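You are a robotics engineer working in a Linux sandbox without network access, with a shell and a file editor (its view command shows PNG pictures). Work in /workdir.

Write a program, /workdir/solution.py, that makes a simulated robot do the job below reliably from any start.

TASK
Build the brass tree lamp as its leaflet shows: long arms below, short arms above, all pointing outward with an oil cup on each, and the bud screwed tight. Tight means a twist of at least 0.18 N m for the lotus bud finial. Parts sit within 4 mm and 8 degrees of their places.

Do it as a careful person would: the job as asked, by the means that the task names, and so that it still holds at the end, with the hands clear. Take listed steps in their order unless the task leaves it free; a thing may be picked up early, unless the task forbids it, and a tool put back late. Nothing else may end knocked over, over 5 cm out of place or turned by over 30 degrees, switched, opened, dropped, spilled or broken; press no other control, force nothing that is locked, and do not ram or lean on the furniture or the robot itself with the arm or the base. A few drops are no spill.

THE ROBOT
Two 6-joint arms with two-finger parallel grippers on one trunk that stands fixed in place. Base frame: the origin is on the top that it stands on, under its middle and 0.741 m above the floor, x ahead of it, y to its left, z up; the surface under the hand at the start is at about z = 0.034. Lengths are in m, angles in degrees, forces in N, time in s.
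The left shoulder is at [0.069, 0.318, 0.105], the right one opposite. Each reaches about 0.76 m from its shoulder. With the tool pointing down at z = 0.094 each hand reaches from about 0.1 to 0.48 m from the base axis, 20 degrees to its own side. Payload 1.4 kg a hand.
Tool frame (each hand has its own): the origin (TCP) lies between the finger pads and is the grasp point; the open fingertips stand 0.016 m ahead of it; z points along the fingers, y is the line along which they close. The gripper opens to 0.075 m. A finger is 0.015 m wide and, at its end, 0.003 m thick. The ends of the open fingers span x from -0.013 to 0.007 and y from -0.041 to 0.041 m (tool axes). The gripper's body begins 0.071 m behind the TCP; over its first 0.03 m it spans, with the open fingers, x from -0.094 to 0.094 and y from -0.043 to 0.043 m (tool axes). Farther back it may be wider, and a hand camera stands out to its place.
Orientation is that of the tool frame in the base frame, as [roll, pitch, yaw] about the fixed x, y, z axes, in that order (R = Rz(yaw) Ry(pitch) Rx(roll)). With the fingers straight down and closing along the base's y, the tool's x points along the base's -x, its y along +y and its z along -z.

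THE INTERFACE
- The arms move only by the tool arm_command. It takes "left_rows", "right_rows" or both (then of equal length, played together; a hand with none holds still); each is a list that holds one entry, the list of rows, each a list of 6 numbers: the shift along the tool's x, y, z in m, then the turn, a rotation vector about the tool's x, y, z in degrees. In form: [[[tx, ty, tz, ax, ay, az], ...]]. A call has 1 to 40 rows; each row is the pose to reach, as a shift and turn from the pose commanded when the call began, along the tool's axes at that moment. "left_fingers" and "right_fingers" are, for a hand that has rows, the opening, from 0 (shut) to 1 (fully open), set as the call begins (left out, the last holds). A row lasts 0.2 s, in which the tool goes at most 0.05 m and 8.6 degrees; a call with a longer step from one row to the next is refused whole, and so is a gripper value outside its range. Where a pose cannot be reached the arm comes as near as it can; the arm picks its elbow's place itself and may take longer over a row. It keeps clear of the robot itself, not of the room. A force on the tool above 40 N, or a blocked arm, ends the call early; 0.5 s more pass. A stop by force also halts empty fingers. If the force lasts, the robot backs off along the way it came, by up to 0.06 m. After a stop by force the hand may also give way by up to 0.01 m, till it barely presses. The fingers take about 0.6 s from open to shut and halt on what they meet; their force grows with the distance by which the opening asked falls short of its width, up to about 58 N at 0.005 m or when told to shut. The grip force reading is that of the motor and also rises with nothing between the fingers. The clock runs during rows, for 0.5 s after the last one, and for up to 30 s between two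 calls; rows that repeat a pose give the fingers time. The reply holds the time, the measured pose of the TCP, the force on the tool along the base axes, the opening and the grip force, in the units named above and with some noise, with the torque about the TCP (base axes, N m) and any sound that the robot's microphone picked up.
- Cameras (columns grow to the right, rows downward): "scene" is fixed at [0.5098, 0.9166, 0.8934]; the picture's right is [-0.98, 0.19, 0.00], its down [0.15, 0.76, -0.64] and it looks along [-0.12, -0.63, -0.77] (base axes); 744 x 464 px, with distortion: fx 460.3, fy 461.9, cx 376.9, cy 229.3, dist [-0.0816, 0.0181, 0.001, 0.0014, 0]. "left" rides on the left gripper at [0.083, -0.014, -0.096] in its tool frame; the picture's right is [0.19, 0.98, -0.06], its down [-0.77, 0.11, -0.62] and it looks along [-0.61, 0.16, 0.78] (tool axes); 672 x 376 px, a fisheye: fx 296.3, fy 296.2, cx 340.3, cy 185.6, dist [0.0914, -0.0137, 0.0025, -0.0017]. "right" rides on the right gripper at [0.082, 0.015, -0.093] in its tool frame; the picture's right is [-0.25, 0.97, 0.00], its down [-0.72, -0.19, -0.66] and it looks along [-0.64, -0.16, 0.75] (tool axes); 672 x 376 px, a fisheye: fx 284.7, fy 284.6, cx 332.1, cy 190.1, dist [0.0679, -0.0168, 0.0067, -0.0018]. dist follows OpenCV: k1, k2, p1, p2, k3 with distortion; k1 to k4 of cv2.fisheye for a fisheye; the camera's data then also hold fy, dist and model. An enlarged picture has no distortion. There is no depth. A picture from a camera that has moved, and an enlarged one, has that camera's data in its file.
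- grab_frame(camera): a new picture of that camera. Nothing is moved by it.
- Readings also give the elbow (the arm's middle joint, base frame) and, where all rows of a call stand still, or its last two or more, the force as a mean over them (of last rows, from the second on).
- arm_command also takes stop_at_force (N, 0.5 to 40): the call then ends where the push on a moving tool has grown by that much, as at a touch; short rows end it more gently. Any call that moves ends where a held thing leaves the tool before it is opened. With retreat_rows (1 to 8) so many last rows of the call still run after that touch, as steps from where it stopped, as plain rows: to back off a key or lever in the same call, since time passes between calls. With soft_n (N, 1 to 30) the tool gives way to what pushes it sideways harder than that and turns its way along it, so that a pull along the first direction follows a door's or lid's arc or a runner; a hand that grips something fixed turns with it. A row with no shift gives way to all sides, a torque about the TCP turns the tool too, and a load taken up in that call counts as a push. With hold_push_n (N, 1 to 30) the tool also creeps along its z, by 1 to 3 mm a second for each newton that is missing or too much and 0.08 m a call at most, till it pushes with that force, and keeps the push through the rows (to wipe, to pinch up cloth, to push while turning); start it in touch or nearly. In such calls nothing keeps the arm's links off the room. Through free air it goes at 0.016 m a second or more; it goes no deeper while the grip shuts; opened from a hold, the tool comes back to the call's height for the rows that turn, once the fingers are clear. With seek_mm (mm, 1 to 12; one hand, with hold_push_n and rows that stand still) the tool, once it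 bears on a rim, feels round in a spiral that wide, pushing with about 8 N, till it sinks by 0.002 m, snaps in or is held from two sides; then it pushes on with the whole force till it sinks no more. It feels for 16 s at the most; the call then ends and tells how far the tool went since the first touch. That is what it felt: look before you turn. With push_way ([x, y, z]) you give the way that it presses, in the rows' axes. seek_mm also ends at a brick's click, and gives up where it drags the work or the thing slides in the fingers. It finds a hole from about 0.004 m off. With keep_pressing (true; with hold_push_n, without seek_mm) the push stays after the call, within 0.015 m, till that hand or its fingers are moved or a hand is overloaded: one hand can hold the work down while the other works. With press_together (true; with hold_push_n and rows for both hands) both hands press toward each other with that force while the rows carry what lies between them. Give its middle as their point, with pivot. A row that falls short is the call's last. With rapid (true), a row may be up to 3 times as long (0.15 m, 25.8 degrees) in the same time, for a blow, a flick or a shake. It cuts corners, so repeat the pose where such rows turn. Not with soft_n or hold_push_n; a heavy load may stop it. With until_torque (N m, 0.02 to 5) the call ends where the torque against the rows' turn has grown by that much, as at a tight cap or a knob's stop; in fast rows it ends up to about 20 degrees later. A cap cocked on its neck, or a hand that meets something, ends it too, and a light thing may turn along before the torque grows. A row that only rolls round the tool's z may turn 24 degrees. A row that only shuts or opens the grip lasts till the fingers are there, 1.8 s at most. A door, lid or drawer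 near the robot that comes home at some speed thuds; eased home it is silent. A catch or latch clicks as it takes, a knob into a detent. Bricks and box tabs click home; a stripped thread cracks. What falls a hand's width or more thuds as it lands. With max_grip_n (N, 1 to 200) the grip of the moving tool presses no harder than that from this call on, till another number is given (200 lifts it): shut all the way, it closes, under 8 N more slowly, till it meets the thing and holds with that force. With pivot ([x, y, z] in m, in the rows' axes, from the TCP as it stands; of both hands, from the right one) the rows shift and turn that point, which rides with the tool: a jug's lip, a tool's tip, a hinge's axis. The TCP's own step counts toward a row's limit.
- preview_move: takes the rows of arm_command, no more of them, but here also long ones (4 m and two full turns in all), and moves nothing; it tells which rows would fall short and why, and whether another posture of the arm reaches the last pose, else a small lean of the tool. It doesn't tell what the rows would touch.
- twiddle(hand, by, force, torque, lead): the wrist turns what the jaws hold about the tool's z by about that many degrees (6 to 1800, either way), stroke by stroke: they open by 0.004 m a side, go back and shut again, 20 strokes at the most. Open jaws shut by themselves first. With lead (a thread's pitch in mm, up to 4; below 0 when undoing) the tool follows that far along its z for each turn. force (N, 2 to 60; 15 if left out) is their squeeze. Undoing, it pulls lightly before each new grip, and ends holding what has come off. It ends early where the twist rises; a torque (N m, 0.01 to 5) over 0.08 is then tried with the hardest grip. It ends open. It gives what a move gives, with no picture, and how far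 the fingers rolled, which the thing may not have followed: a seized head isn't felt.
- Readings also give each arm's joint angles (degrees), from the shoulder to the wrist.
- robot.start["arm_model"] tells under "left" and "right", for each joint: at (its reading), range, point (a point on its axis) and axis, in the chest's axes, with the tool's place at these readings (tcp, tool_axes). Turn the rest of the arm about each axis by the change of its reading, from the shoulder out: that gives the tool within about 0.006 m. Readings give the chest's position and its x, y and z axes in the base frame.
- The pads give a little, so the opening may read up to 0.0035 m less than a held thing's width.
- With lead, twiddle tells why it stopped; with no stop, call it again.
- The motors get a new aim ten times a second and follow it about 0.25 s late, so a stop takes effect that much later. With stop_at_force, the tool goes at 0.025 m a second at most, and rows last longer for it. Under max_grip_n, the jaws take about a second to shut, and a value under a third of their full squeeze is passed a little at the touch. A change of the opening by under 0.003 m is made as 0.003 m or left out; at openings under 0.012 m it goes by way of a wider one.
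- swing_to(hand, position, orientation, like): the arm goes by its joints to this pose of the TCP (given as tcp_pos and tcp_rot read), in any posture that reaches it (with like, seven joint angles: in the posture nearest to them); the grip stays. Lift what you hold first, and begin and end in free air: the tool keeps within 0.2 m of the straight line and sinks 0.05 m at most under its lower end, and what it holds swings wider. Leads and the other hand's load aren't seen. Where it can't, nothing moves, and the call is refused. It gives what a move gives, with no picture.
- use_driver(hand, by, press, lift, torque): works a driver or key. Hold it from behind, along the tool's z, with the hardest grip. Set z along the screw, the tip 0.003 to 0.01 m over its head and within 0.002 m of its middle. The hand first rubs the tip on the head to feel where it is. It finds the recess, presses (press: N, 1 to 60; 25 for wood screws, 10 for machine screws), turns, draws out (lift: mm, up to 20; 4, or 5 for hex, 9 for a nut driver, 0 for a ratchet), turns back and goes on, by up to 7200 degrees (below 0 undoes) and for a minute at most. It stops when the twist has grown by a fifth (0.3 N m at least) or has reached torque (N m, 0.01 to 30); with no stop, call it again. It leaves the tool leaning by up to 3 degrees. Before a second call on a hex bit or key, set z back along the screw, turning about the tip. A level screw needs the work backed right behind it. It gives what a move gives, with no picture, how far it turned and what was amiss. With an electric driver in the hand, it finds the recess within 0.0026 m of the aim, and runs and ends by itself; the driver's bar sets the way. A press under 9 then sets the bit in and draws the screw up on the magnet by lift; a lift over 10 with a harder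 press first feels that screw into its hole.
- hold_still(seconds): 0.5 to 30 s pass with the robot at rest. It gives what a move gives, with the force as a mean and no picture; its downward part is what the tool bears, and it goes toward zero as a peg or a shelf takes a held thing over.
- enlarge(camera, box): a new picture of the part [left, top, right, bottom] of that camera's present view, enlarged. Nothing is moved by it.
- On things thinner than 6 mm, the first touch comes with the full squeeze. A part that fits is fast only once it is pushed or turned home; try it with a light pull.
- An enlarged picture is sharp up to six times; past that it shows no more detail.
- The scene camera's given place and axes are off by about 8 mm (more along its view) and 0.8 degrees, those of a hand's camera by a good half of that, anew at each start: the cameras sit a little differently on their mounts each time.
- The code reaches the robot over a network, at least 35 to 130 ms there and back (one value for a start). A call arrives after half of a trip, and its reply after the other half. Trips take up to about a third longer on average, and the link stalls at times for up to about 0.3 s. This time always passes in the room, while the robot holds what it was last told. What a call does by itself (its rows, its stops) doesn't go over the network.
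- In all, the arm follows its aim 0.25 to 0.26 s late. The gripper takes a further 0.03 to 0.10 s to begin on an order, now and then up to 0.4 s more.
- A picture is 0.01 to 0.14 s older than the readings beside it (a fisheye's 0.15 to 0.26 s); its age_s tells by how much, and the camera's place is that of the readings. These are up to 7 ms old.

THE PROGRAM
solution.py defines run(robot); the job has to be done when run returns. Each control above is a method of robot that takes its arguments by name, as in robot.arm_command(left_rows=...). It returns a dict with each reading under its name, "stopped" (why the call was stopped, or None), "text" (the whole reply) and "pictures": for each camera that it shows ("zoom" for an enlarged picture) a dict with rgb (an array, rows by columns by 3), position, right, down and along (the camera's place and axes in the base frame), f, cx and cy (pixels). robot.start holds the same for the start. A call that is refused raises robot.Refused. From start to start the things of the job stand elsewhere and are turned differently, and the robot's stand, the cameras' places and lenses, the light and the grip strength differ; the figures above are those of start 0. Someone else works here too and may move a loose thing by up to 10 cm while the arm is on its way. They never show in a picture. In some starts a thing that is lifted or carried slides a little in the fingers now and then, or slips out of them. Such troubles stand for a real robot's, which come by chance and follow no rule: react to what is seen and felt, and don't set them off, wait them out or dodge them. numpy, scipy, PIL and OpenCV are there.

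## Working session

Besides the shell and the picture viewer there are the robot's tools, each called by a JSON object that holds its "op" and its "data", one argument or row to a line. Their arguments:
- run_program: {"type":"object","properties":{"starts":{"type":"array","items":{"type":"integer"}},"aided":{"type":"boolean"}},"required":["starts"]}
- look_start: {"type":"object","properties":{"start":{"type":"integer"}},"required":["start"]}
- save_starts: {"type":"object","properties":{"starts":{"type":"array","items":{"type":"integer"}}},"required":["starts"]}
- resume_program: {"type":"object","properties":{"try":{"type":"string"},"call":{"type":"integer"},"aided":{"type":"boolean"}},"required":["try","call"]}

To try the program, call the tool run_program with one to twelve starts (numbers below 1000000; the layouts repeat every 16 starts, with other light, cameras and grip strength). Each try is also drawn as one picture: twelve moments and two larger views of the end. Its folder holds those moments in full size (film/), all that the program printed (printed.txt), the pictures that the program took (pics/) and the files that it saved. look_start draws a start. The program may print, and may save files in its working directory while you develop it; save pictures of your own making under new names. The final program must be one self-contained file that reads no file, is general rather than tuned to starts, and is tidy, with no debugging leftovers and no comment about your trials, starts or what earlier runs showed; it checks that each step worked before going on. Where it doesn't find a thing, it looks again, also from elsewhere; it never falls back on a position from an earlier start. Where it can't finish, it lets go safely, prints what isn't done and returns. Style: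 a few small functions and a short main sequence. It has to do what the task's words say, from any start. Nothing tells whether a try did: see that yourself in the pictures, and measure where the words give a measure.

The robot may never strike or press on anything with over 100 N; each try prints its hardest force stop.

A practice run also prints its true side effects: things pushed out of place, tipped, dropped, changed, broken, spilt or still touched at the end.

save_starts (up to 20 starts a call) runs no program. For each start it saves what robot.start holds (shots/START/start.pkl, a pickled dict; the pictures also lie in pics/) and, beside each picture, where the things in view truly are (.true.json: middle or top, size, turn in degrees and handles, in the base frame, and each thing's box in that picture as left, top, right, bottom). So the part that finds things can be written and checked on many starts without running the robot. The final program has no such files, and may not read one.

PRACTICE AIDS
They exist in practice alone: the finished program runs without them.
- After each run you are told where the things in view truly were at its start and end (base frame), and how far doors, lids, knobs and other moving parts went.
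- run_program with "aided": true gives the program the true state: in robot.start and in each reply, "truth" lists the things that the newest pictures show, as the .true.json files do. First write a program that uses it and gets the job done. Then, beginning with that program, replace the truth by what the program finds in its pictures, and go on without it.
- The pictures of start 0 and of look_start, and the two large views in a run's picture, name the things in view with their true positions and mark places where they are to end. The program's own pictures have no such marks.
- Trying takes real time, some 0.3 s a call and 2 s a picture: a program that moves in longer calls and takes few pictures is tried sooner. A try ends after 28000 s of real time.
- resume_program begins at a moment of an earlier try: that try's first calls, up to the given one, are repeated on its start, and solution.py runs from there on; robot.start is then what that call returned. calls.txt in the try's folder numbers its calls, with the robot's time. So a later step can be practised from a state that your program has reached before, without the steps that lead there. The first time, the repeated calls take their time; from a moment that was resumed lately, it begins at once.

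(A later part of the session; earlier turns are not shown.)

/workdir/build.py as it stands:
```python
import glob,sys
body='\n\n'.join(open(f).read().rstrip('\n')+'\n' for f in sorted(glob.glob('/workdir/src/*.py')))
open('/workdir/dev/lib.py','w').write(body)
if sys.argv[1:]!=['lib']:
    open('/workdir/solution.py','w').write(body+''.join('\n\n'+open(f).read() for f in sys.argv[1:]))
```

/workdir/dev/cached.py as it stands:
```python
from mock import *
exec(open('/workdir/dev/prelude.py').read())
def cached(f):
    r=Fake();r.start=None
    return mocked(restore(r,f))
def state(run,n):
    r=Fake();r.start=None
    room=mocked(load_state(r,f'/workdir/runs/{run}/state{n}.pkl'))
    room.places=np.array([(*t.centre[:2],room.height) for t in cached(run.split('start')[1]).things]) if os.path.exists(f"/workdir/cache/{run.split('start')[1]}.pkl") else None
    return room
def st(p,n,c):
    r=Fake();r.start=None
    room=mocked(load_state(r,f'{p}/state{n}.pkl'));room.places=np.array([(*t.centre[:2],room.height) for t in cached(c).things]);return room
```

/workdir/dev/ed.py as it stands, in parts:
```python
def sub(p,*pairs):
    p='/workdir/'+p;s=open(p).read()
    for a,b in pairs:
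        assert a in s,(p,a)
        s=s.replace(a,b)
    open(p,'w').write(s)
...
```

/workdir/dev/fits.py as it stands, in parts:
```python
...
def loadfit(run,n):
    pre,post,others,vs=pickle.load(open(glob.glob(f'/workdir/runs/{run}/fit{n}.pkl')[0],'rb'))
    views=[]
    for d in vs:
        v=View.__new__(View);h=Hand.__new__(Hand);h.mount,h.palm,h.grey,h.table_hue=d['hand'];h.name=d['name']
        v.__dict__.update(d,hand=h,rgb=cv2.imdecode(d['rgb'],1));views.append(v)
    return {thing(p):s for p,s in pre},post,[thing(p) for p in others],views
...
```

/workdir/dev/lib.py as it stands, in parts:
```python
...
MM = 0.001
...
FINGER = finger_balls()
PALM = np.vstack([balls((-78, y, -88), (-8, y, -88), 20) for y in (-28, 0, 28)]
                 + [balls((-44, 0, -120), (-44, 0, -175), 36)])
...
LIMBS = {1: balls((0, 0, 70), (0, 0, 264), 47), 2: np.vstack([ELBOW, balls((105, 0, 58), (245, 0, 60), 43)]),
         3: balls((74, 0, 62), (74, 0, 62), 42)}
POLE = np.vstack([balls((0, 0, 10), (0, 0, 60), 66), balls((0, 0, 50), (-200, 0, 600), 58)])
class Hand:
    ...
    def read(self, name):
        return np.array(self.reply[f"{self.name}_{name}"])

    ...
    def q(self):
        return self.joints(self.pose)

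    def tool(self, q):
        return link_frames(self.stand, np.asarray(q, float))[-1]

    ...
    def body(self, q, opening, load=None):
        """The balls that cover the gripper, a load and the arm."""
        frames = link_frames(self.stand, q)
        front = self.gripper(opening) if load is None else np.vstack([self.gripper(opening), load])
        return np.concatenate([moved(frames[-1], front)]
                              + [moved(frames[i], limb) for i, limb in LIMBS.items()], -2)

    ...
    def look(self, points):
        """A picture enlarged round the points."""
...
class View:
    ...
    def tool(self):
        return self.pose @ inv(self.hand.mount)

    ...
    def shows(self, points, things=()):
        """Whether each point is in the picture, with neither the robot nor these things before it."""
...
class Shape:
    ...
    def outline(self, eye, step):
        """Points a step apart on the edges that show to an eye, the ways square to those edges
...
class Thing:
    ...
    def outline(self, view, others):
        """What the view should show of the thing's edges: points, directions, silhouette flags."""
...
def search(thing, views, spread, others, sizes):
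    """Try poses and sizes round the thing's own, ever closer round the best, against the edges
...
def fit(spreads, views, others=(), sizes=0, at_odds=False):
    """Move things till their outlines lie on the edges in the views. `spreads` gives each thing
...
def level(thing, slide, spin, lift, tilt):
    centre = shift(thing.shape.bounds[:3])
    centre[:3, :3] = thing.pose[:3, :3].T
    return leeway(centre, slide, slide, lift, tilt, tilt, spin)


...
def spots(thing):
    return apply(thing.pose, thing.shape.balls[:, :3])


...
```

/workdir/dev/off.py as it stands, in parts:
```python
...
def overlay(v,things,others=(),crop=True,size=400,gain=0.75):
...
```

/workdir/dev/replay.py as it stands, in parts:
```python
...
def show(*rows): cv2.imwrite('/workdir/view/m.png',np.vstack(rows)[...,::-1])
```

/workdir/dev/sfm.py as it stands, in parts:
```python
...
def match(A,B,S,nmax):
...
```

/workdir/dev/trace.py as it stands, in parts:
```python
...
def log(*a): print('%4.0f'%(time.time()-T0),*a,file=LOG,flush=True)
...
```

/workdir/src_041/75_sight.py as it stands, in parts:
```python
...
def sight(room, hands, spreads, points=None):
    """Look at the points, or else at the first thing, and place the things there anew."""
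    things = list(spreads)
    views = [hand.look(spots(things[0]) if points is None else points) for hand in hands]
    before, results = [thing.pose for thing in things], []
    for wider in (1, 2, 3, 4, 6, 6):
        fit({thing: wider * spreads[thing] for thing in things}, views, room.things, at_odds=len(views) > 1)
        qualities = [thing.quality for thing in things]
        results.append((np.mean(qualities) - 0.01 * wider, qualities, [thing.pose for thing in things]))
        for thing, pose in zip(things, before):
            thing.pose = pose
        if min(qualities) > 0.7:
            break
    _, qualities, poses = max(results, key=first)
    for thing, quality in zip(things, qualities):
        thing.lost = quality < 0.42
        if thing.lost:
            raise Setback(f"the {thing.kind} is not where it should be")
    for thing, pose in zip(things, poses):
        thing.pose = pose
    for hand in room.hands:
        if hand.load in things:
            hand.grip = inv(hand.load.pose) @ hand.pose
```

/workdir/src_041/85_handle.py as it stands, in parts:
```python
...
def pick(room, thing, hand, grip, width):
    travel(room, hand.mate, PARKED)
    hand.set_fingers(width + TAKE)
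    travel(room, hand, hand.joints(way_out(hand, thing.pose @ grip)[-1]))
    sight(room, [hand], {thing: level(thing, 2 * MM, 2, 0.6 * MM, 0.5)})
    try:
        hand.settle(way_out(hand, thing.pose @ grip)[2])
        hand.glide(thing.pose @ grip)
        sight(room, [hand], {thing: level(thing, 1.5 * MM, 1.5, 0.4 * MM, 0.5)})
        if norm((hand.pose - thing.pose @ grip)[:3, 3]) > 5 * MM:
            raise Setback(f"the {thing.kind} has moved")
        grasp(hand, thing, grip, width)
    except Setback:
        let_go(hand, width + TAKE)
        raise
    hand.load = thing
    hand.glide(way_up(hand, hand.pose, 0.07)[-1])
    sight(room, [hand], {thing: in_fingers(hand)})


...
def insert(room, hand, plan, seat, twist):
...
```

```bash
cd /workdir/dev && cat > t_body2.py <<'E'
from cached import *
import re,ast
room=state('041_start46',21);H={h.name:h for h in room.hands};n=sum(map(len,LIMBS.values()))
print(len(FINGER),len(PALM),len(room.hands[0].palm))
for f in sorted(glob.glob('/workdir/runs/*/log.txt')):
    op={}
    for l in open(f):
        m=re.search(r'fingers (\w+) [\d.]+ -> ([\d.]+)',l)
        if m: op[m[1]]=float(m[2])/1e3
        if 'would meet' in l:
            qs=re.findall(r'\[[-\d., ]+\]',l)
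            if len(qs)<2: continue
            h=H['left' if 'left hand' in l else 'right'];q=np.array(ast.literal_eval(qs[0]));b=h.body(q,op[h.name]);R=[]
            for name,O,B in(('pole',POLE,b),('mate col',h.mate.base[:2],b),('mate plate',h.mate.base[2:],b),('own col',h.base[:2],b[:-n]),('own plate',h.base[2:],b[:-n])):
                D=cdist(B[:,:3],O[:,:3])-B[:,3:]-O[:,3];i,j=np.unravel_index(D.argmin(),D.shape);R.append((int(D.min()*1e3),name,int(i),int(j)))
            T=h.tool(q)
            print(f[14:25],h.name[0],q,'op%d'%(op[h.name]*1e3),'tcp',(T[:3,3]*1e3).round(),'r%d'%(1e3*norm((T-h.stand)[:2,3])),sorted(R)[:2],re.search(r'short by ([\d.]+)',l)[1])
E
OMP_NUM_THREADS=1 timeout 200 python3 t_body2.py | cut -c1-200
```

```text
64 15 26
029_start20 l [ 65.1 -14.6  58.5  56.2 -10.  -35.4] op20 tcp [149. 364.  10.] r109 [(15, 'own col', 139, 1), (26, 'own plate', 49, 29)] 0.004
030_start16 r [ 66.1   1.1   7.9  46.2   0.8 -96.4] op17 tcp [267.  65. 195.] r419 [(147, 'pole', 136, 4), (221, 'mate col', 127, 1)] 0.004
030_start16 r [ 68.5  -1.5   3.9  46.6  -1.6 -75.9] op17 tcp [254.  63. 231.] r411 [(151, 'pole', 136, 5), (238, 'mate col', 63, 1)] 0.007
030_start16 r [ 68.4  -1.5   3.9  46.6  -1.6 -75.9] op17 tcp [255.  63. 231.] r411 [(151, 'pole', 136, 5), (238, 'mate col', 63, 1)] 0.008
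030_start16 l [-14.9  15.8  27.4 -24.2 -38.9 -60.5] op6 tcp [484.  48. 156.] r492 [(212, 'pole', 154, 1), (280, 'own col', 143, 1)] 0.015
030_start16 r [ 48.3  24.9 -32.6  31.1  35.6 -76.9] op15 tcp [397. 172. 335.] r580 [(185, 'pole', 160, 6), (330, 'mate col', 63, 1)] 0.035
030_start16 r [ 48.3  24.9 -32.6  31.1  35.6 -76.9] op15 tcp [397. 172. 335.] r580 [(185, 'pole', 160, 6), (330, 'mate col', 63, 1)] 0.033
030_start18 r [ 75.2  30.4   8.7   4.7  21.6 -19.7] op54 tcp [147. 217.  33.] r523 [(22, 'mate plate', 0, 21), (27, 'mate col', 4, 0)] 0.007
030_start18 r [ 75.   28.7  10.1   5.1  22.  -19.5] op54 tcp [146. 210.  38.] r517 [(24, 'mate plate', 0, 20), (32, 'mate col', 4, 0)] 0.004
030_start18 r [ 75.   29.5   9.3   5.2  22.3 -20.1] op54 tcp [147. 213.  36.] r520 [(23, 'mate plate', 0, 20), (30, 'mate col', 4, 0)] 0.004
030_start18 r [ 74.7  29.1   9.4   5.5  23.  -20.5] op54 tcp [147. 212.  39.] r519 [(25, 'mate plate', 0, 20), (31, 'mate col', 4, 0)] 0.003
030_start18 r [ 74.9  30.6   8.2   5.5  23.  -20.8] op54 tcp [147. 216.  33.] r523 [(22, 'mate plate', 0, 21), (27, 'mate col', 4, 0)] 0.008
030_start18 r [ 74.7  30.4   8.4   5.8  23.2 -21.2] op54 tcp [148. 214.  33.] r521 [(23, 'mate plate', 0, 20), (30, 'mate col', 4, 0)] 0.009
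030_start18 r [ 74.7  30.2   8.    6.6  23.5 -21.6] op54 tcp [147. 214.  36.] r521 [(24, 'mate plate', 0, 20), (30, 'mate col', 4, 0)] 0.003
030_start18 r [ 74.7  29.9   8.6   6.1  23.6 -21.7] op54 tcp [147. 213.  36.] r520 [(23, 'mate plate', 0, 20), (30, 'mate col', 4, 0)] 0.004
030_start18 r [ 74.6  29.9   8.5   6.5  23.9 -21.8] op54 tcp [147. 212.  36.] r519 [(23, 'mate plate', 0, 20), (31, 'mate col', 4, 0)] 0.004
030_start18 r [ 74.6  30.7   7.7   6.6  24.2 -22.1] op54 tcp [147. 215.  34.] r522 [(22, 'mate plate', 0, 20), (29, 'mate col', 4, 0)] 0.011
030_start21 r [77.8 39.3 -3.2  3.6  2.  -1.6] op51 tcp [178. 265.  26.] r577 [(6, 'mate col', 63, 1), (49, 'mate plate', 15, 23)] 0.003
030_start21 r [77.3 39.7 -3.4  3.5  4.1 -3.3] op52 tcp [178. 266.  24.] r577 [(6, 'mate col', 63, 1), (48, 'mate plate', 15, 23)] 0.005
030_start21 r [79.4 39.7 -3.6  4.  -5.5  4.8] op52 tcp [178. 265.  24.] r577 [(5, 'mate col', 62, 1), (37, 'mate plate', 143, 20)] 0.005
030_start21 r [79.7 38.3 -2.3  4.1 -5.9  4.8] op51 tcp [176. 261.  29.] r572 [(5, 'mate col', 62, 1), (42, 'mate plate', 143, 20)] 0.007
039_start35 r [ 73.   31.2  24.1 -23.9 -19.   83. ] op0 tcp [234. 224.  31.] r552 [(19, 'mate col', 143, 1), (44, 'mate plate', 143, 20)] 0.0
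039_start35 r [ 45.8  -1.5  25.5   8.9  45.7 -65.5] op18 tcp [298.  75. 190.] r444 [(203, 'pole', 164, 6), (252, 'mate col', 4, 1)] 0.009
039_start41 r [ 95.3 -36.   57.4  58.3 -24.1  53.8] op22 tcp [  83. -165.   44.] r136 [(17, 'own col', 131, 1), (28, 'own plate', 64, 29)] 0.005
039_start41 r [ 97.3 -36.8  55.1  62.  -24.2  55.9] op22 tcp [  78. -167.   55.] r134 [(18, 'own col', 131, 1), (36, 'own plate', 64, 29)] 0.003
039_start41 r [ 94.8 -36.2  55.9  60.3 -23.3  54.4] op22 tcp [  82. -166.   50.] r135 [(18, 'own col', 131, 1), (32, 'own plate', 64, 29)] 0.006
039_start41 r [ 94.9 -36.2  55.7  60.5 -23.3  54.3] op22 tcp [  82. -166.   51.] r135 [(18, 'own col', 131, 1), (33, 'own plate', 64, 29)] 0.006
039_start41 r [ 95.3 -35.5  55.   61.1 -23.   54.5] op22 tcp [  80. -166.   53.] r135 [(20, 'own col', 131, 1), (34, 'own plate', 64, 29)] 0.008
039_start41 r [ 96.  -36.   54.3  62.3 -23.   55.2] op22 tcp [  78. -167.   57.] r134 [(20, 'own col', 131, 1), (37, 'own plate', 64, 29)] 0.003
039_start41 r [ 95.1 -35.3  55.6  60.1 -23.   54.5] op22 tcp [  80. -165.   50.] r136 [(20, 'own col', 131, 1), (32, 'own plate', 64, 29)] 0.007
039_start41 r [ 96.9 -36.1  53.6  63.5 -23.1  56.1] op22 tcp [  76. -167.   60.] r133 [(20, 'own col', 131, 1), (39, 'own plate', 64, 29)] 0.005
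039_start43 r [ 88.9  32.9   3.7  23.7 -42.7  48.9] op54 tcp [158. 177.  24.] r487 [(34, 'mate col', 61, 1), (36, 'pole', 164, 6)] 0.004
040_start50 r [ 75.   30.1   9.1   5.2  22.8 -20.8] op54 tcp [146. 213.  32.] r520 [(21, 'mate plate', 0, 20), (29, 'mate col', 4, 0)] 0.008
040_start50 r [ 74.6  29.3  11.4   1.8  24.3 -20.6] op54 tcp [145. 213.  34.] r520 [(21, 'mate plate', 0, 20), (29, 'mate col', 4, 0)] 0.007
041_start46 l [-58.3 -38.9  58.3  65.5 -39.9  81.3] op57 tcp [ 60. 160.  57.] r139 [(7, 'own col', 131, 1), (35, 'own plate', 64, 0)] 0.004
041_start46 l [-132.4  -28.6   55.    68.7   39.5  -98.2] op57 tcp [ 29. 159.  52.] r144 [(15, 'own col', 59, 1), (32, 'own plate', 0, 10)] 0.009
041_start46 l [-58.9 -28.6  53.8  70.5 -39.8  99.4] op57 tcp [ 62. 155.  58.] r144 [(15, 'own col', 123, 1), (37, 'own plate', 64, 0)] 0.005
041_start46 l [-59.1 -27.6  54.1  69.5 -40.   99.5] op57 tcp [ 62. 153.  55.] r146 [(17, 'own col', 123, 1), (35, 'own plate', 64, 0)] 0.01
041_start46 l [-133.1  -38.3   57.9   66.    40.   -83.8] op56 tcp [ 31. 162.  57.] r140 [(8, 'own col', 59, 1), (37, 'own plate', 0, 10)] 0.006
041_start46 l [-58.2 -30.9  54.8  69.7 -40.2  95.8] op56 tcp [ 62. 157.  58.] r143 [(12, 'own col', 123, 1), (37, 'own plate', 64, 0)] 0.004
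041_start46 l [-132.7  -27.3   53.5   71.6   38.9 -102.9] op56 tcp [ 28. 161.  56.] r142 [(14, 'own col', 59, 1), (34, 'own plate', 0, 10)] 0.004
041_start46 l [-101.2  -32.7   58.2   52.    15.8  -51.5] op56 tcp [ 43. 150.  32.] r150 [(23, 'own plate', 0, 10), (29, 'own col', 139, 1)] 0.007
```

```bash
cd /workdir/dev && cat replay.py qstat.py; sed -n 1,157p ../src/30_view.py | grep -n "def shows" -A22
```

```text
from cached import *
import json
from PIL import Image
def pic(run,n):
    p=json.load(open(f'/workdir/runs/{run}/pics/{n:03d}_zoom.json'));p['rgb']=np.array(Image.open(f'/workdir/runs/{run}/pics/{n:03d}_zoom.png').convert('RGB'));return p
def setq(room,h,q):
    T=h.tool(h.unbent(np.array(q,float)));s=room.robot.state
    s[h.name+'_tcp_pos']=T[:3,3];s[h.name+'_tcp_rot']=Rotation.from_matrix(T[:3,:3]).as_euler('xyz',degrees=True)
    for g in room.hands: g.reply=s
    h.forget_aim()
def rounds(room,run,n,hands):
    views=[]
    for h in room.hands: setq(room,h,PARKED)
    for k,h in enumerate(hands):
        it=iter(sorted(int(f.split('_')[0]) for f in os.listdir(f'/workdir/runs/{run}/pics') if f.endswith('zoom.json'))[n+3*k:]);h.enlarge=lambda box:pic(run,next(it));views.append(h.look_round())
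    return views
def crops(views,p,things=(),r=.06,size=300,cls=False):
    ims=[]
    for v in views:
        c=v.project(p[None])[0];k=size/2/(r*v.f/norm(v.eye-p));M=np.array([[k,0,size/2-k*c[0]],[0,k,size/2-k*c[1]]])
        im=cv2.warpAffine(np.uint8([[0,0,0],[90,0,90],[160,120,0],[255,255,0]])[v.colours] if cls else v.rgb,M,(size,size))
        for t in things:
            for x,y in v.project(apply(t.pose,t.outline(v,[])[0]))@M[:,:2].T+M[:,2]: cv2.circle(im,(int(x),int(y)),1,(0,255,255),-1)
        ims.append(im)
    return np.hstack(ims)
def show(*rows): cv2.imwrite('/workdir/view/m.png',np.vstack(rows)[...,::-1])
import re,glob,sys,collections,numpy as np
S=collections.defaultdict(list)
for f in sorted(sum([glob.glob(f'/workdir/runs/{r}_start*/log.txt') for r in sys.argv[1:]],[])):
    L=open(f).read().split('\n');grp=[];ctx=''
    def flush():
        global grp
        if grp:
            b=max(range(len(grp)),key=lambda i:np.mean(grp[i][1])-.01*(1,2,3,4,6,6)[i])
            S[ctx,grp[0][0]].append((*grp[b][1],b,f.split('/')[3][-2:],grp[b][2]))
        grp=[]
    for l in L:
        m=re.match(r'\s*\d+\s+fit(\d+) (.*)',l)
        if m:
            ks=re.findall(r'([a-z][a-z ]+) q([\d.]+)',m[2]);k=tuple(a.strip() for a,_ in ks);q=[float(b) for _,b in ks]
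            if grp and grp[0][0]!=k: flush()
            grp.append((k,q,m[1]))
            if min(q)>.7 or len(grp)==6 or ctx in('review_lamp','look_about'): flush()
        else:
            flush()
            m=re.match(r'\s*\d+ ([a-z_]+)',l)
            if m: ctx=m[1]
            if '41' in f and 'WORK 39' in l: break
for k,v in sorted(S.items()):
    for i,n in enumerate(k[1]):
        w=sorted(v,key=lambda r:r[i])
        print(k[0],k[1],n,len(v),'med %.2f'%np.median([r[i] for r in v]),'low',[f'{r[i]}({r[-2]}:{r[-1]})' for r in w[:3]])
92:    def shows(self, points, things=()):
93-        """Whether each point is in the picture, with neither the robot nor these things before it."""
94-        spheres = moved(self.tool, self.hand.gripper(self.opening)[:2 * len(FINGER) + len(PALM)])
95-        shown = ~behind(np.vstack([spheres, self.other_arm]), points, self.eye)
96-        shown &= self.pixel(self.filled, self.project(points))
97-        for thing in things:
98-            shown[shown] = ~thing.hides(points[shown], self.eye)
99-        return shown
100-
101-    @cached_property
102-    def edges(self):
103-        """The picture's edge points, to a fraction of a pixel, and twice their normals' angles."""
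104-        image = 60 * np.log(cv2.GaussianBlur(self.rgb.astype(np.float32), (0, 0), 1.1) + 20)
105-        image -= 0.65 * image.mean(2, keepdims=True)
106-        square = ((cv2.Scharr(image, -1, 1, 0) + 1j * cv2.Scharr(image, -1, 0, 1))**2).sum(2)
107-        strength = np.sqrt(np.abs(square))
108-        y, x = np.nonzero(strength > 3.2 * np.median(strength[::5, ::5]) + 5)
109-        top, way = strength[y, x], np.sqrt(square[y, x]) / strength[y, x]
110-        before, after = (ndimage.map_coordinates(strength, [y + k * way.imag, x + k * way.real], order=1)
111-                         for k in (-1, 1))
112-        peak = (top > before) & (top >= after)
113-        spots = (x + 1j * y + way * (before - after) / (before + after - 2 * top - 1e-6) / 2)[peak]
114-        return np.c_[spots.real, spots.imag], np.angle(square[y, x][peak])
```

```bash
cd /workdir/dev && cat fits.py
```

```text
"""python3 fits.py RUN n1 n2 ... [-full]: overlays of traced fits"""
from off import *
BASE=make_shapes()
def thing(p): return Thing(p[0],BASE[p[0]].sized(p[2]),p[1])
def loadfit(run,n):
    pre,post,others,vs=pickle.load(open(glob.glob(f'/workdir/runs/{run}/fit{n}.pkl')[0],'rb'))
    views=[]
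    for d in vs:
        v=View.__new__(View);h=Hand.__new__(Hand);h.mount,h.palm,h.grey,h.table_hue=d['hand'];h.name=d['name']
        v.__dict__.update(d,hand=h,rgb=cv2.imdecode(d['rgb'],1));views.append(v)
    return {thing(p):s for p,s in pre},post,[thing(p) for p in others],views
if __name__=='__main__':
    full='-full' in sys.argv;ims=[]
    for a in sys.argv[1:]:
        if a[0]=='-': continue
        if '_' in a: run=a;continue
        sp,post,others,views=loadfit(run,a)
        if '-refit' in sys.argv:
            pre=[t.pose for t in sp];fit(sp,views,others)
            print(a,*[f'{t.kind} q{t.quality:.2f} {(t.pose-p)[:3,3]*1e3} {unscrew(t.pose@inv(p))[3:]}' for t,p in zip(sp,pre)],*[unscrew(inv(v.pose)@v.fitted)*[1e3,1e3,1e3,1,1,1] for v in views[1:]])
        else:
            for t,(T,q) in zip(sp,post): t.pose=T
        for v in views:
            im=overlay(v,[] if '-bare' in sys.argv else list(sp),others,crop=not full,size=480);cv2.putText(im,f'{a} {v.hand.name}',(4,16),0,.6,(255,255,255),2);ims.append(im)
    show(ims,min(len(ims),4),480)
```

```bash
cd /workdir/dev && cat > t_vis.py <<'E'
from fits import *
import re
R=[]
for d in sorted(glob.glob('/workdir/runs/04[01]_start*')+glob.glob('/workdir/runs/039_start*')):
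    run=d.split('/')[-1];L=open(d+'/log.txt').read().split('\n')
    for a,b,l in zip(L,L[1:],L[2:]):
        m=re.match(r'\s*\d+\s+fit(\d+) (.*) q([\d.]+)',l)
        if m and ('fingers' in b and ('pick' in a or 'drag' in a) or 'glide pick' in b and 'fingers' not in a):
            sp,post,others,views=loadfit(run,m[1]);t=list(sp)[0];v=views[0]
            n=len(t.outline(v,others)[0])
            R.append((round(v.shows(spots(t),others).mean(),2),n,float(m[3]),t.kind,'glide' in b,run[-2:],m[1]))
print(len(R),np.percentile([r[1] for r in R],[5,25,50]))
seen=set()
for r in sorted(R)[:45]: print(*r)
E
OMP_NUM_THREADS=1 timeout 500 python3 t_vis.py
```

```text
688 [293.35 459.75 552.  ]
0.0 0 0.0 short arm True 58 128
0.0 0 0.0 short arm True 58 142
0.0 0 0.0 short arm True 58 149
0.0 0 0.0 short arm True 58 156
0.0 0 0.0 short arm True 58 163
0.0 0 0.0 short arm True 58 170
0.0 0 0.0 short arm True 58 177
0.0 0 0.0 short arm True 58 184
0.0 0 0.0 short arm True 58 191
0.0 0 0.0 short arm True 58 198
0.0 0 0.0 short arm True 58 205
0.0 0 0.0 short arm True 58 212
0.0 7 0.0 short arm True 58 135
0.0 17 0.59 long arm True 40 53
0.05 34 0.46 cup False 48 145
0.25 215 0.83 short arm False 58 197
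0.28 238 0.84 short arm False 58 211
0.28 239 0.85 short arm False 58 176
0.29 326 0.92 cup True 54 92
0.3 258 0.81 short arm False 58 169
0.32 267 0.86 short arm False 58 183
0.32 269 0.86 short arm False 58 190
0.34 266 0.85 short arm False 58 141
0.34 278 0.85 short arm False 58 204
0.38 283 0.83 short arm False 58 148
0.4 293 0.86 short arm False 58 162
0.42 294 0.86 short arm False 58 155
0.42 302 0.82 short arm False 58 127
0.43 191 0.9 long arm True 48 42
0.5 210 0.69 long arm False 45 35
0.53 299 0.9 long arm False 50 18
0.55 303 0.9 long arm False 44 27
0.55 321 0.83 long arm False 40 52
0.55 351 0.73 short arm False 58 134
0.57 283 0.87 long arm False 54 7
0.58 379 0.9 short arm True 43 92
0.59 288 0.91 long arm False 58 41
0.59 290 0.8 long arm False 47 26
0.59 293 0.85 long arm False 54 8
0.59 295 0.89 long arm False 45 27
0.62 316 0.69 long arm True 38 35
0.62 333 0.86 long arm False 43 14
0.62 354 0.81 long arm False 48 41
0.62 395 0.25 short arm False 38 7
0.64 492 0.96 cup False 44 111
```

```bash
cd /workdir && python3 - <<'E'
import sys; sys.path.insert(0,'/workdir/dev')
from ed import *
sub('src/75_sight.py',
('''    """Look at the points, or else at the first thing, and place the things there anew."""
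    things = list(spreads)
    views = [hand.look(spots(things[0]) if points is None else points) for hand in hands]
''','''    """Look at the points, or else at the first thing, and place the things there anew."""
    points = spots(next(iter(spreads))) if points is None else points
    place_anew(room, [hand.look(points) for hand in hands], spreads)


def glimpse(room, hand, thing, doubt):
    """Look where a thing lies on the table, unless it is hidden from the hand's camera."""
    view = hand.look(spots(thing))
    if view.shows(spots(thing), set(room.things) - {thing}).mean() > 0.15:
        place_anew(room, [view], {thing: level(thing, doubt * MM, doubt, 0.3 * doubt * MM, 0.5)})


def place_anew(room, views, spreads):
    """Fit the things to the views, searching ever more widely; one that does not fit is lost."""
    things = list(spreads)
'''))
sub('src/85_handle.py',
('sight(room, [hand], {thing: level(thing, 2 * MM, 2, 0.6 * MM, 0.5)})','glimpse(room, hand, thing, 2)'),
('sight(room, [hand], {thing: level(thing, 1.5 * MM, 1.5, 0.4 * MM, 0.5)})','glimpse(room, hand, thing, 1.5)'))
sub('src/87_clear.py',
('sight(room, [hand], {thing: level(thing, 2 * MM, 2, 0.6 * MM, 0.5)})','glimpse(room, hand, thing, 2)'))
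sub('src/90_main.py',
('''    for hand in room.hands:
        with suppress(Setback, robot.Refused):
            if hand.load:''','''    for room.failures, hand in product([0, 1, 0], room.hands):
        with suppress(Setback, robot.Refused):
            if hand.load:'''))
E
cd dev; python3 fits.py 041_start48 145 146 039_start40 53 -full; grep -B4 -A12 "fit145 " ../runs/041_start48/log.txt | cut -c1-130
```

```text
2766   fit144 cup q0.92 [-0.9  0.5 -1.2] [-0.2 -0.5 -0.3] short arm q0.72 [0.2 0.  0.4] [-0.  -0.8  0. ]
2766 WORK 23 t 1923.8 cpu 409 MB 693
2771 pick cup left
2778     fingers left 52.0 -> 51.7 0.0 F [1.1 1.  0.9]
2790   fit145 cup q0.46 [0.2 1.9 0. ] [-0.   0.  -0.1]
2790   fit146 cup q0.46 [0.2 1.9 0. ] [-0.  -0.  -0.8]
2790   fit147 cup q0.46 [0.2 1.8 0. ] [-0. -0. -2.]
2790   fit148 cup q0.46 [0.2 1.8 0. ] [-0.  -0.  -2.6]
2790   fit149 cup q0.43 [ 0.2  1.8 -0. ] [-0.   0.  -3.2]
2790   fit150 cup q0.46 [0.2 1.8 0. ] [-0.  -0.  -3.2]
2793     glide settle [-0.5  0.3 -0.9] [-0.2  0.1  0. ] z49.8 F [ 0.2  0.3 -0.6] T [-0.01  0.02 -0.04]
2794     glide settle [0.1 0.1 0.8] [ 0.   0.1 -0.1] z51.4 F [-1.5  1.1 -0.1] T [-0.01  0.01  0.  ]
2797     glide pick [-0.4  0.1 -0.4] [ 0.2  0.1 -0.1] z28.5 F [ 0.8 -1.   0.4] T [-0.02 -0.03 -0.01]
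2798   fit151 cup q0.93 [-0.2 -1.6  0.2] [-0.  -0.  -0.2]
2800     fingers left 0.0 -> 36.5 57.9 F [0.1 0.1 0.4]
2813     glide pick [ 1.9 -4.7 -2.6] [-1.3 -0.3  0. ] z95.8 F [ 0.  -0.9 -2.3] T [ 0.02 -0.04 -0.01]
2815   fit152 cup q0.29 [ 0.   0.1 -0. ] [-0.7 -0.  -0.4]
```

View /workdir/view/m.png

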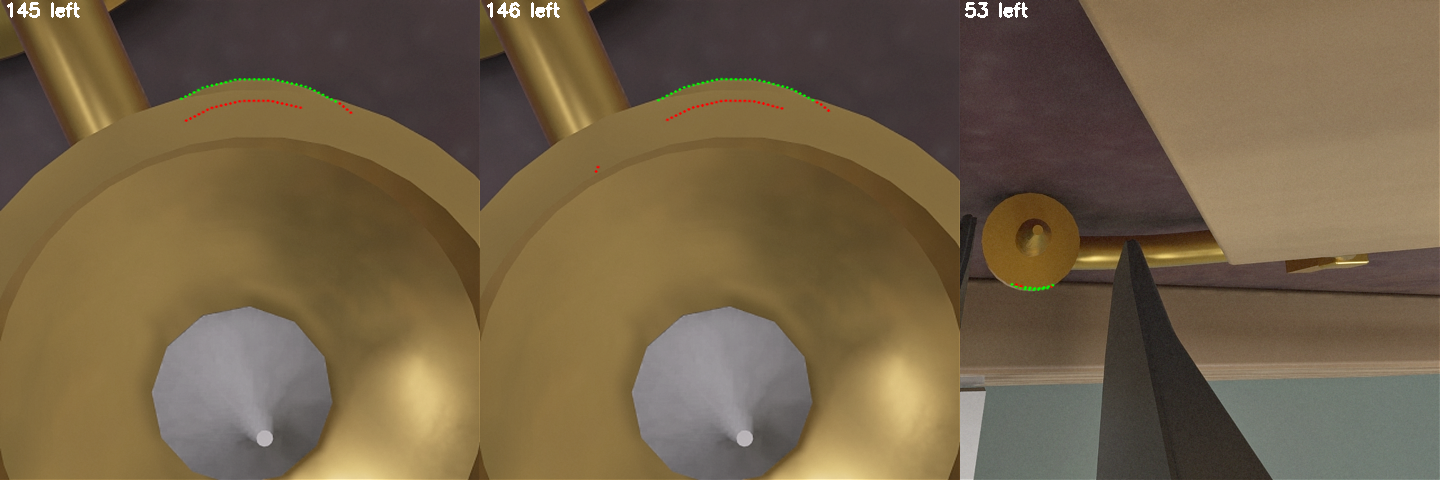

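```bash
cd /workdir/dev; grep -A30 "fit152 " ../runs/041_start48/log.txt | cut -c1-150
```

```text
2815   fit152 cup q0.29 [ 0.   0.1 -0. ] [-0.7 -0.  -0.4]
2815   fit153 cup q0.30 [0.4 0.1 0.2] [-0.9 -1.1 -0.6]
2815   fit154 cup q0.08 [ 1.4 -0.5  0.3] [ 2.3 -8.3 -0.7]
2815   fit155 cup q0.29 [0.7 0.7 0.2] [ 0.4 -1.8 -0.1]
2815   fit156 cup q0.05 [-7.1 -1.3 -3.2] [-13.5  12.2 -10.5]
2815   fit157 cup q0.28 [ 0.3 -1.   0.5] [-3.1 -0.6  2.3]
2815 SETBACK the cup is not where it should be
2815 WORK 24 t 1960.6 cpu 417 MB 693
2819 hand_over cup left
2846     fingers right 33.0 -> 33.1 0.0 F [0.7 0.4 0.5]
2870   fit158 cup q0.94 [ 0.6 -0.1 -0.9] [ 0.7 -0.2  0.1]
2874     glide settle [0.4 0.3 0.2] [-0. -0.  0.] z168.3 F [-0.4 -1.   0.5] T [-0.01  0.    0.02]
2878     glide hand_over [0.3 0.4 0.3] [-0. -0.  0.] z155.1 F [-0.4 -0.6 -0.1] T [ 0.01 -0.03  0.01]
2879     fingers right 0.0 -> 19.8 58.2 F [0.4 1.5 1.1]
2881     fingers left 45.5 -> 45.2 0.0 F [-0.5 -0.2  0.4]
2885     glide hand_over [-0.9  0.8  0.1] [-0.1 -0.  -0.1] z167.7 F [ 0.6  0.2 -0.3] T [0.02 0.03 0.01]
2888   fit159 cup q0.94 [0.9 0.3 0.1] [ 0.5 -0.4  0.6]
2888 hand_over cup right
2890     fingers left 52.0 -> 52.4 0.1 F [-0.9  0.6 -0.3]
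2916   fit160 cup q0.87 [ 1.4  0.9 -1.9] [-0.6 -0.6  0.4]
2920     glide settle [-0.9  0.2 -0.7] [ 0.   0.1 -0.2] z281.2 F [-0.1 -0.3 -0.5] T [ 0.   -0.03 -0.03]
2922     glide settle [0.1 0.3 0.3] [0.  0.2 0.2] z282.3 F [-1.1  0.2 -0.3] T [0.   0.   0.04]
2925     glide hand_over [0.2 0.9 0.9] [-0.2  0.   0.1] z275.8 F [ 0.4 -0.5 -0.1] T [0.04 0.01 0.01]
2927     fingers left 0.0 -> 35.3 57.5 F [ 0.6  0.7 -0.1]
2930     fingers right 28.8 -> 28.9 0.2 F [ 0.4 -0.4 -0.5]
2933     glide hand_over [ 1.3  0.7 -0.4] [-0.1 -0.  -0. ] z257.4 F [ 0.4 -1.1  0. ] T [-0.02  0.01 -0.01]
2935   fit161 cup q0.93 [-0.7 -0.5  0.1] [ 0.2 -1.3 -0.1]
2936 insert left cup
2956   fit162 cup q0.90 [ 0.4 -0.  -0.3] [ 0.1  0.2 -0.9] short arm q0.82 [-3.  -2.1  0.8] [ 0.1 -0.   1. ]
2960     glide settle [-0.1 -0.1 -0.9] [ 0.1  0.2 -0.1] z226.3 F [-1.   0.1 -0.7] T [ 0.02 -0.01  0.  ]
2963     glide settle [-2.3  0.6 -0.7] [-0.1  0.  -0.1] z226.6 F [ 0.2 -0.7 -0.3] T [-0.02 -0.01  0.01]
```

```bash
cd /workdir/dev; python3 - <<'E'
from fits import *
ims=[]
for run,n in (('039_start40',52),('039_start40',53),('041_start48',152)):
    sp,post,others,views=loadfit(run,n);v=views[0]
    near=sorted(others,key=lambda t:norm(t.cloud-v.eye,axis=1).min())[:1]
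    print([(t.kind,t.shape.size,t.centre,norm(t.cloud-v.eye,axis=1).min()) for t in near])
    ims.append(overlay(v,near,[],crop=False,size=480))
show(ims,3,480)
E
sed -n 1,144p ../src/50_shapes.py | grep -n "def hides" -B22 -A12
```

```text
[('large block', np.float64(1.011357990719056), array([0.63, 0.34, 0.  ]), np.float64(0.07994382825811498))]
[('large block', np.float64(1.011357990719056), array([0.63, 0.34, 0.  ]), np.float64(0.018751823374087293))]
[('cup', np.float64(0.9369728746212801), array([0.43, 0.25, 0.2 ]), np.float64(0.03122109606929118))]
57-            (sides, lids), centres = faces(rings), rings.mean(1, keepdims=True)
58-            normals = np.concatenate([sides, -lids[:-1, None], lids[1:, None]], 1)
59-            anchors = np.concatenate([rings[:-1], centres[:-1], centres[1:]], 1)
60-            self.solids.append((normals, (normals * anchors).sum(-1)))
61-            closed = refine(np.concatenate([0 * rings[:1] + centres[0], rings,
62-                                            0 * rings[:1] + centres[-1]]), 1.5 * MM).swapaxes(0, 1)
63-            skin.append(refine(np.concatenate([closed, closed[:1]]), 1.5 * MM).reshape(-1, 3))
64-        self.skin = thin(np.vstack(skin), 1.5 * MM)
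65-        self.cloud = thin(self.skin, 2 * MM if np.ptp(self.skin) < 0.15 else 3 * MM)
66-        middle = (self.skin.min(0) + self.skin.max(0)) / 2
67-        self.bounds = np.r_[middle, norm(self.skin - middle, axis=1).max()]
68-        self.hull = thin(self.skin[ConvexHull(self.skin).vertices], 3 * MM)
69-        self.balls = np.insert(thin(self.skin, 9 * MM), 3, 2 * MM, axis=1)
70-
71-    def sized(self, factor):
72-        shape = copy(self)
73-        for name in ("size", "skin", "cloud", "bounds", "hull", "balls"):
74-            setattr(shape, name, getattr(self, name) * factor)
75-        shape.edges = self.edges * np.array([factor, factor, 1, 1])[:, None]
76-        shape.solids = [(normals, offsets * factor) for normals, offsets in self.solids]
77-        return shape
78-
79:    def hides(self, points, eye):
80-        """Whether the body lies between each point and the eye."""
81-        hidden = np.zeros(len(points), bool)
82-        for normals, offsets in self.solids:
83-            depth, rate = offsets[..., None] - 0.2 * MM - normals @ points.T, normals @ (eye - points).T
84-            way = depth / (rate + 1e-15)
85-            enter, leave = np.where(rate < 0, way, 0).max(1), np.where(rate < 0, 1, way).min(1)
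86-            hidden |= (enter < leave).any(0)
87-        return hidden
88-
89-    def outline(self, eye, step):
90-        """Points a step apart on the edges that show to an eye, the ways square to those edges
91-        and to the line of sight, and which of the points lie on the silhouette."""
```

View /workdir/view/m.png

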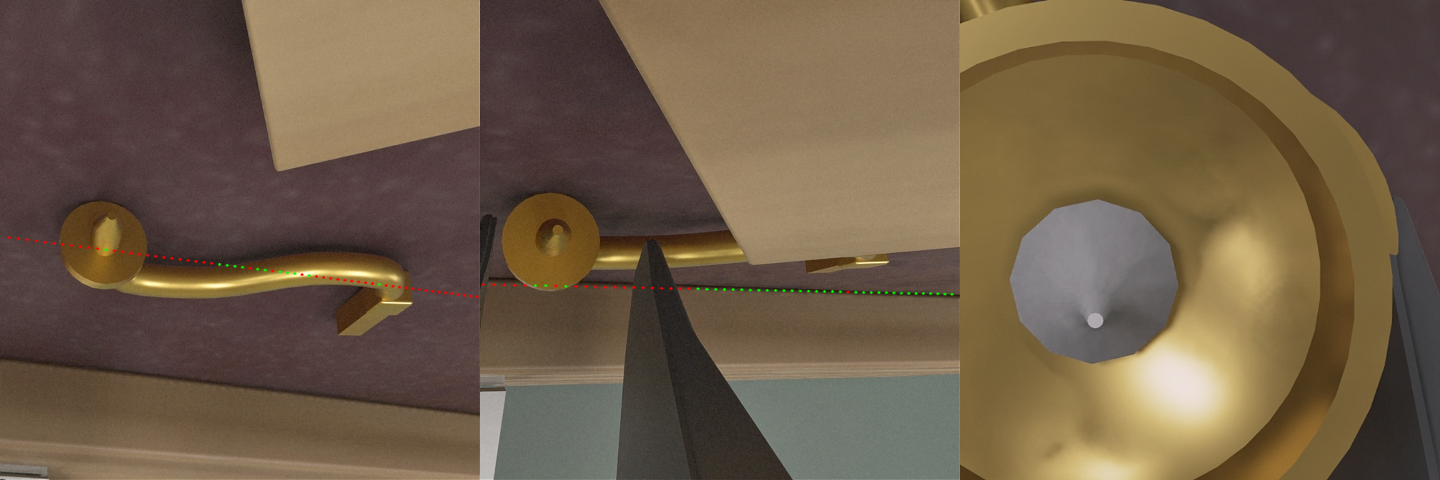

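```bash
cd /workdir/dev; cat t_block2.py resurvey.py; cat ../src/58_find.py; ls ../runs/039_start40 | grep -v -e fit -e state; ls ../shots | tr '\n' ' '
```

```text
from cached import *
for p in sys.argv[1:]:
    room,views,truth=calibrated(p);room.shapes=make_shapes();refine_shelf(room,views)
    vol=Volume(room,views,table_cells(room))
    find(room,views,vol,['foot']);k=room.things[0].shape.size;room.shapes={n:sh.sized(k) for n,sh in room.shapes.items()}
    vol.value=vol.value.clip(0,WOODY)/WOODY
    G=list(guesses(room,vol,['large block','small block'],0))
    find(room,views,vol,['large block','small block'])
    print(p.split('/')[-2],'foot %.2f'%room.things[0].quality,*['%s q%.2f %s rank %s;'%(t.kind,t.quality,'UP'*bool(abs(t.pose[2,2])<.5),[i for i,g in enumerate(g for g in G if g.kind==t.kind) if norm(g.centre-t.centre)<.02]) for t in room.things[1:]],flush=True)
"""rebuild survey.pkl of a traced run from its pictures"""
from replay import *
def resurvey(run):
    room=state(run,2);hs=room.hands;start=dict(room.robot.start)
    for h in hs:
        T=camera_pose(h.lens)@inv(h.bracket);start[h.name+'_tcp_pos']=T[:3,3];start[h.name+'_tcp_rot']=Rotation.from_matrix(T[:3,:3]).as_euler('xyz',degrees=True);start[h.name+'_opening']=.075
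    ns=sorted(int(f.split('_')[0]) for f in os.listdir(f'/workdir/runs/{run}/pics') if f.endswith('zoom.json'))[1:]
    pics=[]
    while ns[2]<=ns[0]+4 and len(pics)<26:
        tiles=[pic(run,ns.pop(0)) for _ in range(3)];h=hs[len(pics)>=13]
        h.enlarge=lambda box:tiles.pop(0);keep=[];_V=lib.View;lib.View=lambda hand,p:keep.append(p);h.look_round();lib.View=_V
        pics.append((h.name,keep[0],.075))
    pickle.dump((start,pics,room.ahead,room.edge,None),open(f'/workdir/runs/{run}/survey.pkl','wb'));return len(pics)
if __name__=='__main__':
    for r in sys.argv[1:]:
        n=resurvey(r);room,views,_=calibrated(f'/workdir/runs/{r}/survey.pkl');print(r,n,room.height,state(r,2).height)
# ---------------------------------------------------------------- finding things on the table

# How each kind may rest on the table: its tilts about its own x and then about the level y.
RESTS = {"foot": [(0, 0)], "large block": [(0, 0), (90, 0)], "small block": [(0, 0), (90, 0)],
         "large cross": [(0, 0), (90, 45), (90, 0)], "small cross": [(0, 0), (90, 45), (90, 0)],
         "long arm": [(88, -4), (-88, -4), (0, 0)], "short arm": [(88, -6), (-88, -6), (0, 0)],
         "cup": [(0, 0), (72, 0), (180, 0)], "spacer": [(0, 0), (81, 0)], "bud": [(82, 0), (0, 0)]}
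VOXEL, WOODY = np.array([2, 2, 4]) * MM, 0.55


def rests(kind, shape, lean=0):
    """Poses in which a thing lies on the table, or leans by that much on something else."""
    for (x, y), (dx, dy) in product(RESTS[kind], {(lean, 0), (-lean, 0), (0, lean), (0, -lean)}):
        rest = turn(Y, y + dy) @ turn(X, x + dx)
        yield shift(-apply(rest, shape.skin)[:, 2].min() * Z) @ rest


class Volume:
    """A grid over the table that holds how brassy each place looks, averaged over the views."""

    def __init__(self, room, views, cells):
        self.corner = np.r_[cells.min(0)[:2] - 0.02, room.height + VOXEL[2] / 2]
        size = np.ceil((np.ptp(cells, axis=0)[:2] + 0.04) / VOXEL[:2]).astype(int)
        sums = np.zeros((24, *size, 2), np.float32)
        for view, block in product(views, [thing for thing in room.things if "block" in thing.kind]):
            view.mask_wood(apply(block.pose, block.shape.edges[:, 0]))
        for view in views:
            rays = (grid(*map(np.arange, view.rgb.shape[:2]))[..., ::-1] - view.centre) / view.f
            steep = -(rays @ view.pose[2, :2] + view.pose[2, 2]) / np.sqrt(1 + (rays**2).sum(2))
            weight = ((steep - 0.25).clip(0)**2 * (view.filled & ~view.fingers)
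                      * np.where(view.colours == OTHER, 0.3, 1))
            image = np.float32(np.dstack([weight * np.array([0, 0, WOODY, 1])[view.colours], weight]))
            for k, layer in enumerate(sums):
                layer += view.plan_view(image, self.corner + k * VOXEL * Z, VOXEL[0], size)
        self.value = np.moveaxis(sums[..., 0] / (sums[..., 1] + 0.02), 0, 2).copy()

    def steps(self, offsets):
        """How far apart in the flattened grid places are that differ by the offsets."""
        return np.rint(offsets / VOXEL).astype(int) @ self.value.strides // self.value.itemsize

    def at(self, points):
        return self.value.take(self.steps(points - self.corner), mode="clip")

    def matches(self, shape, rest, spots):
        """Poses of a shape, resting so with a middle point on each spot and turned as fits best
        there, and by how much the inside of each is brassier than its surroundings."""
        inside = apply(rest, shape.cloud)
        inside = inside[inside[:, 2] < 0.09]
        count, off, probe = (80, 7 * MM, 1) if shape.bounds[3] < 0.08 else (250, 18 * MM, 3 * MM)
        around = RNG.choice(inside, 4000) + unit(RNG.normal(size=(4000, 3)) * [1, 1, 0]) * off
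        around = around[cKDTree(inside).query(around)[0] > 0.65 * off][:2 * count]
        around = around[~shape.hides(apply(inv(rest), around), inv(rest)[:3, 2])][:count]
        middle = inside[norm(inside - inside.mean(0), axis=1).argmin()]
        spots = spots[self.at(spots + min(middle[2], probe) * Z) > 0.3]
        turns = turn(Z, np.arange(0, 360, 9)) @ shift(-middle * [1, 1, 0])
        pattern = apply(turns, np.vstack([RNG.choice(inside, len(around)), around])) - VOXEL * Z / 2
        origins = self.steps(spots + VOXEL * Z / 2 - self.corner)
        signs = np.repeat(np.float32([1, -1]), len(around)) / len(around)
        scores = np.array([signs @ self.value.take(p[:, None] + origins, mode="clip") for p in self.steps(pattern)])
        return shift(spots) @ turns[scores.argmax(0)] @ rest, scores.max(0)


def leeway(frame, *sizes):
    """Moves by which a thing may be off, of these sizes along and about a frame's axes."""
    return unscrew(frame @ screw(np.diag(sizes) / 100) @ inv(frame)) * 100


def level(thing, slide, spin, lift, tilt):
    centre = shift(thing.shape.bounds[:3])
    centre[:3, :3] = thing.pose[:3, :3].T
    return leeway(centre, slide, slide, lift, tilt, tilt, spin)


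def best_views(thing, views, others):
    """The views that show the thing best, from different sides."""
    points = thing.skin[::len(thing.skin) // 30]
    rays = np.array([view.eye for view in views]) - points.mean(0)
    worth = [np.mean(v.shows(points, others) & (v.pixel(v.colours, v.project(points)) != OTHER)) for v in views]
    worth, chosen = np.power(worth, 4) / norm(rays, axis=1)**2, []
    while len(chosen) < 4 and worth.max() > 0.2:
        chosen.append(views[worth.argmax()])
        worth *= norm(unit(rays) - unit(rays[worth.argmax()]), axis=1).clip(0, 0.6) / 0.6
    return chosen


def overlaps(thing, others):
    points = thing.skin[::len(thing.skin) // 80]
    near = [other.skin[::4] for other in others if norm((other.pose - thing.pose)[:3, 3]) < 0.25]
    return bool(near) and np.mean(cdist(points, np.vstack(near)).min(1) < 4 * MM) > 0.2


def guesses(room, volume, kinds, lean):
    """Where the brass in the volume suggests things of the kinds."""
    places = volume.corner * [1, 1, 0] + grid(*map(np.arange, volume.value.shape[:2]), [0])[:, :, 0] * VOXEL
    volume.value[places @ room.ahead > room.edge - 2 * MM] = 0
    for known in room.things:
        if "block" not in known.kind or set(kinds) - set(PARTS):
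            low = known.cloud[known.cloud[:, 2] < room.height + 0.035] * [1, 1, 0]
            volume.value[cKDTree(low).query(places, distance_upper_bound=3 * MM)[0] < 1] = 0
    spots = places[volume.value.max(2) > 0.3] + room.height * Z
    for kind in dict.fromkeys(kinds):
        shape, ranked, count = room.shapes[kind], [], kinds.count(kind) + (2 if kind in PARTS else 7)
        for rest in rests(kind, shape, lean):
            poses, scores = volume.matches(shape, rest, thin(spots, np.ptp(shape.skin) / 35))
            centres = apply(poses, shape.bounds[None, :3])[:, 0]
            for _ in range(count):
                if len(scores) and scores.max() > 0.1:
                    ranked.append((scores.max(), Thing(kind, shape, poses[scores.argmax()])))
                    scores[norm(centres - centres[scores.argmax()], axis=1) < 0.6 * shape.bounds[3]] = 0
        yield from (thing for _, thing in sorted(ranked, key=lambda r: -r[0])[:count + 1])


def fit_guess(thing, views, others, lean):
    """The foot gives the size of all things. The volume shows neither how its post is turned nor,
    for sure, which end of an arm is which."""
    slide, spin, sizes = {"foot": (5, 0.1, 0.04), "block": (8, 5, 0), "cross": (3, 20, 0)}.get(
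        thing.kind.split()[-1], (3, 5, 0))
    tilt = 2 + lean / 4 if thing.kind in PARTS else 0.2
    fit({thing: level(thing, slide * MM, spin, (1 + lean / 8) * MM, tilt)}, views, others, sizes)
    angles = range(0, 90, 15) if thing.kind == "foot" else [180] * ("arm" in thing.kind and int(thing.quality < 0.6))
    turned = [Thing(thing.kind, thing.shape, shift(thing.centre) @ turn(Z, angle) @ shift(-thing.centre) @ thing.pose)
              for angle in angles]
    for other in turned:
        fit({other: level(other, MM if sizes else 5 * MM, 5, MM, tilt)}, views, others, sizes / 8)
    return max([thing, *turned], key=lambda other: other.quality)


def find(room, views, volume, kinds):
    """Add to the room those things of the kinds that the views show, the clearest first."""
    kinds = list(kinds)
    for least, lean in ((0.6, 0), (0.6, 14), (0.55, 30), (0.5, 0), (0.45, 20), (0.36, 0)):
        tried = [fit_guess(thing, chosen, room.things, lean) for thing in guesses(room, volume, kinds, lean)
                 if not overlaps(thing, room.things) and (chosen := best_views(thing, views, room.things))]
        for thing in sorted(tried, key=lambda thing: -thing.quality):
            if thing.kind in kinds and thing.quality > least and not overlaps(thing, room.things):
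                room.things.append(thing)
                kinds.remove(thing.kind)
calls.txt
film
film.png
log.txt
pics
poses.pkl
printed.txt
solution.py
survey.pkl
0 1 10 11 12 13 14 15 16 17 18 19 2 20 21 22 23 24 25 26 27 28 29 3 30 31 32 33 34 35 4 5 6 7 8 9 
```

```bash
cd /workdir; python3 build.py lib >/dev/null; cd dev; sed -i "s/'%s q%.2f %s rank %s;'%(t.kind,t.quality,/'%s %s q%.2f %s rank %s;'%(t.kind,t.centre,t.quality,/" t_block2.py; OMP_NUM_THREADS=1 timeout 500 python3 t_block2.py ../runs/039_start40/survey.pkl; python3 - <<'E'
from cached import *
r=state('039_start40',2)
print([(t.kind,t.centre) for t in r.things if 'block' in t.kind])
print([(t.kind,t.centre) for t in cached(24).things if 'block' in t.kind])
E
```

```text
039_start40 foot 0.76 large block [0.63 0.34 0.  ] q0.95  rank [0]; small block [ 0.29 -0.04  0.  ] q0.91  rank [0];
[('large block', array([0.63, 0.34, 0.  ])), ('small block', array([ 0.29, -0.04,  0.  ]))]
[('large block', array([0.63, 0.34, 0.  ])), ('small block', array([ 0.29, -0.04,  0.  ]))]
```

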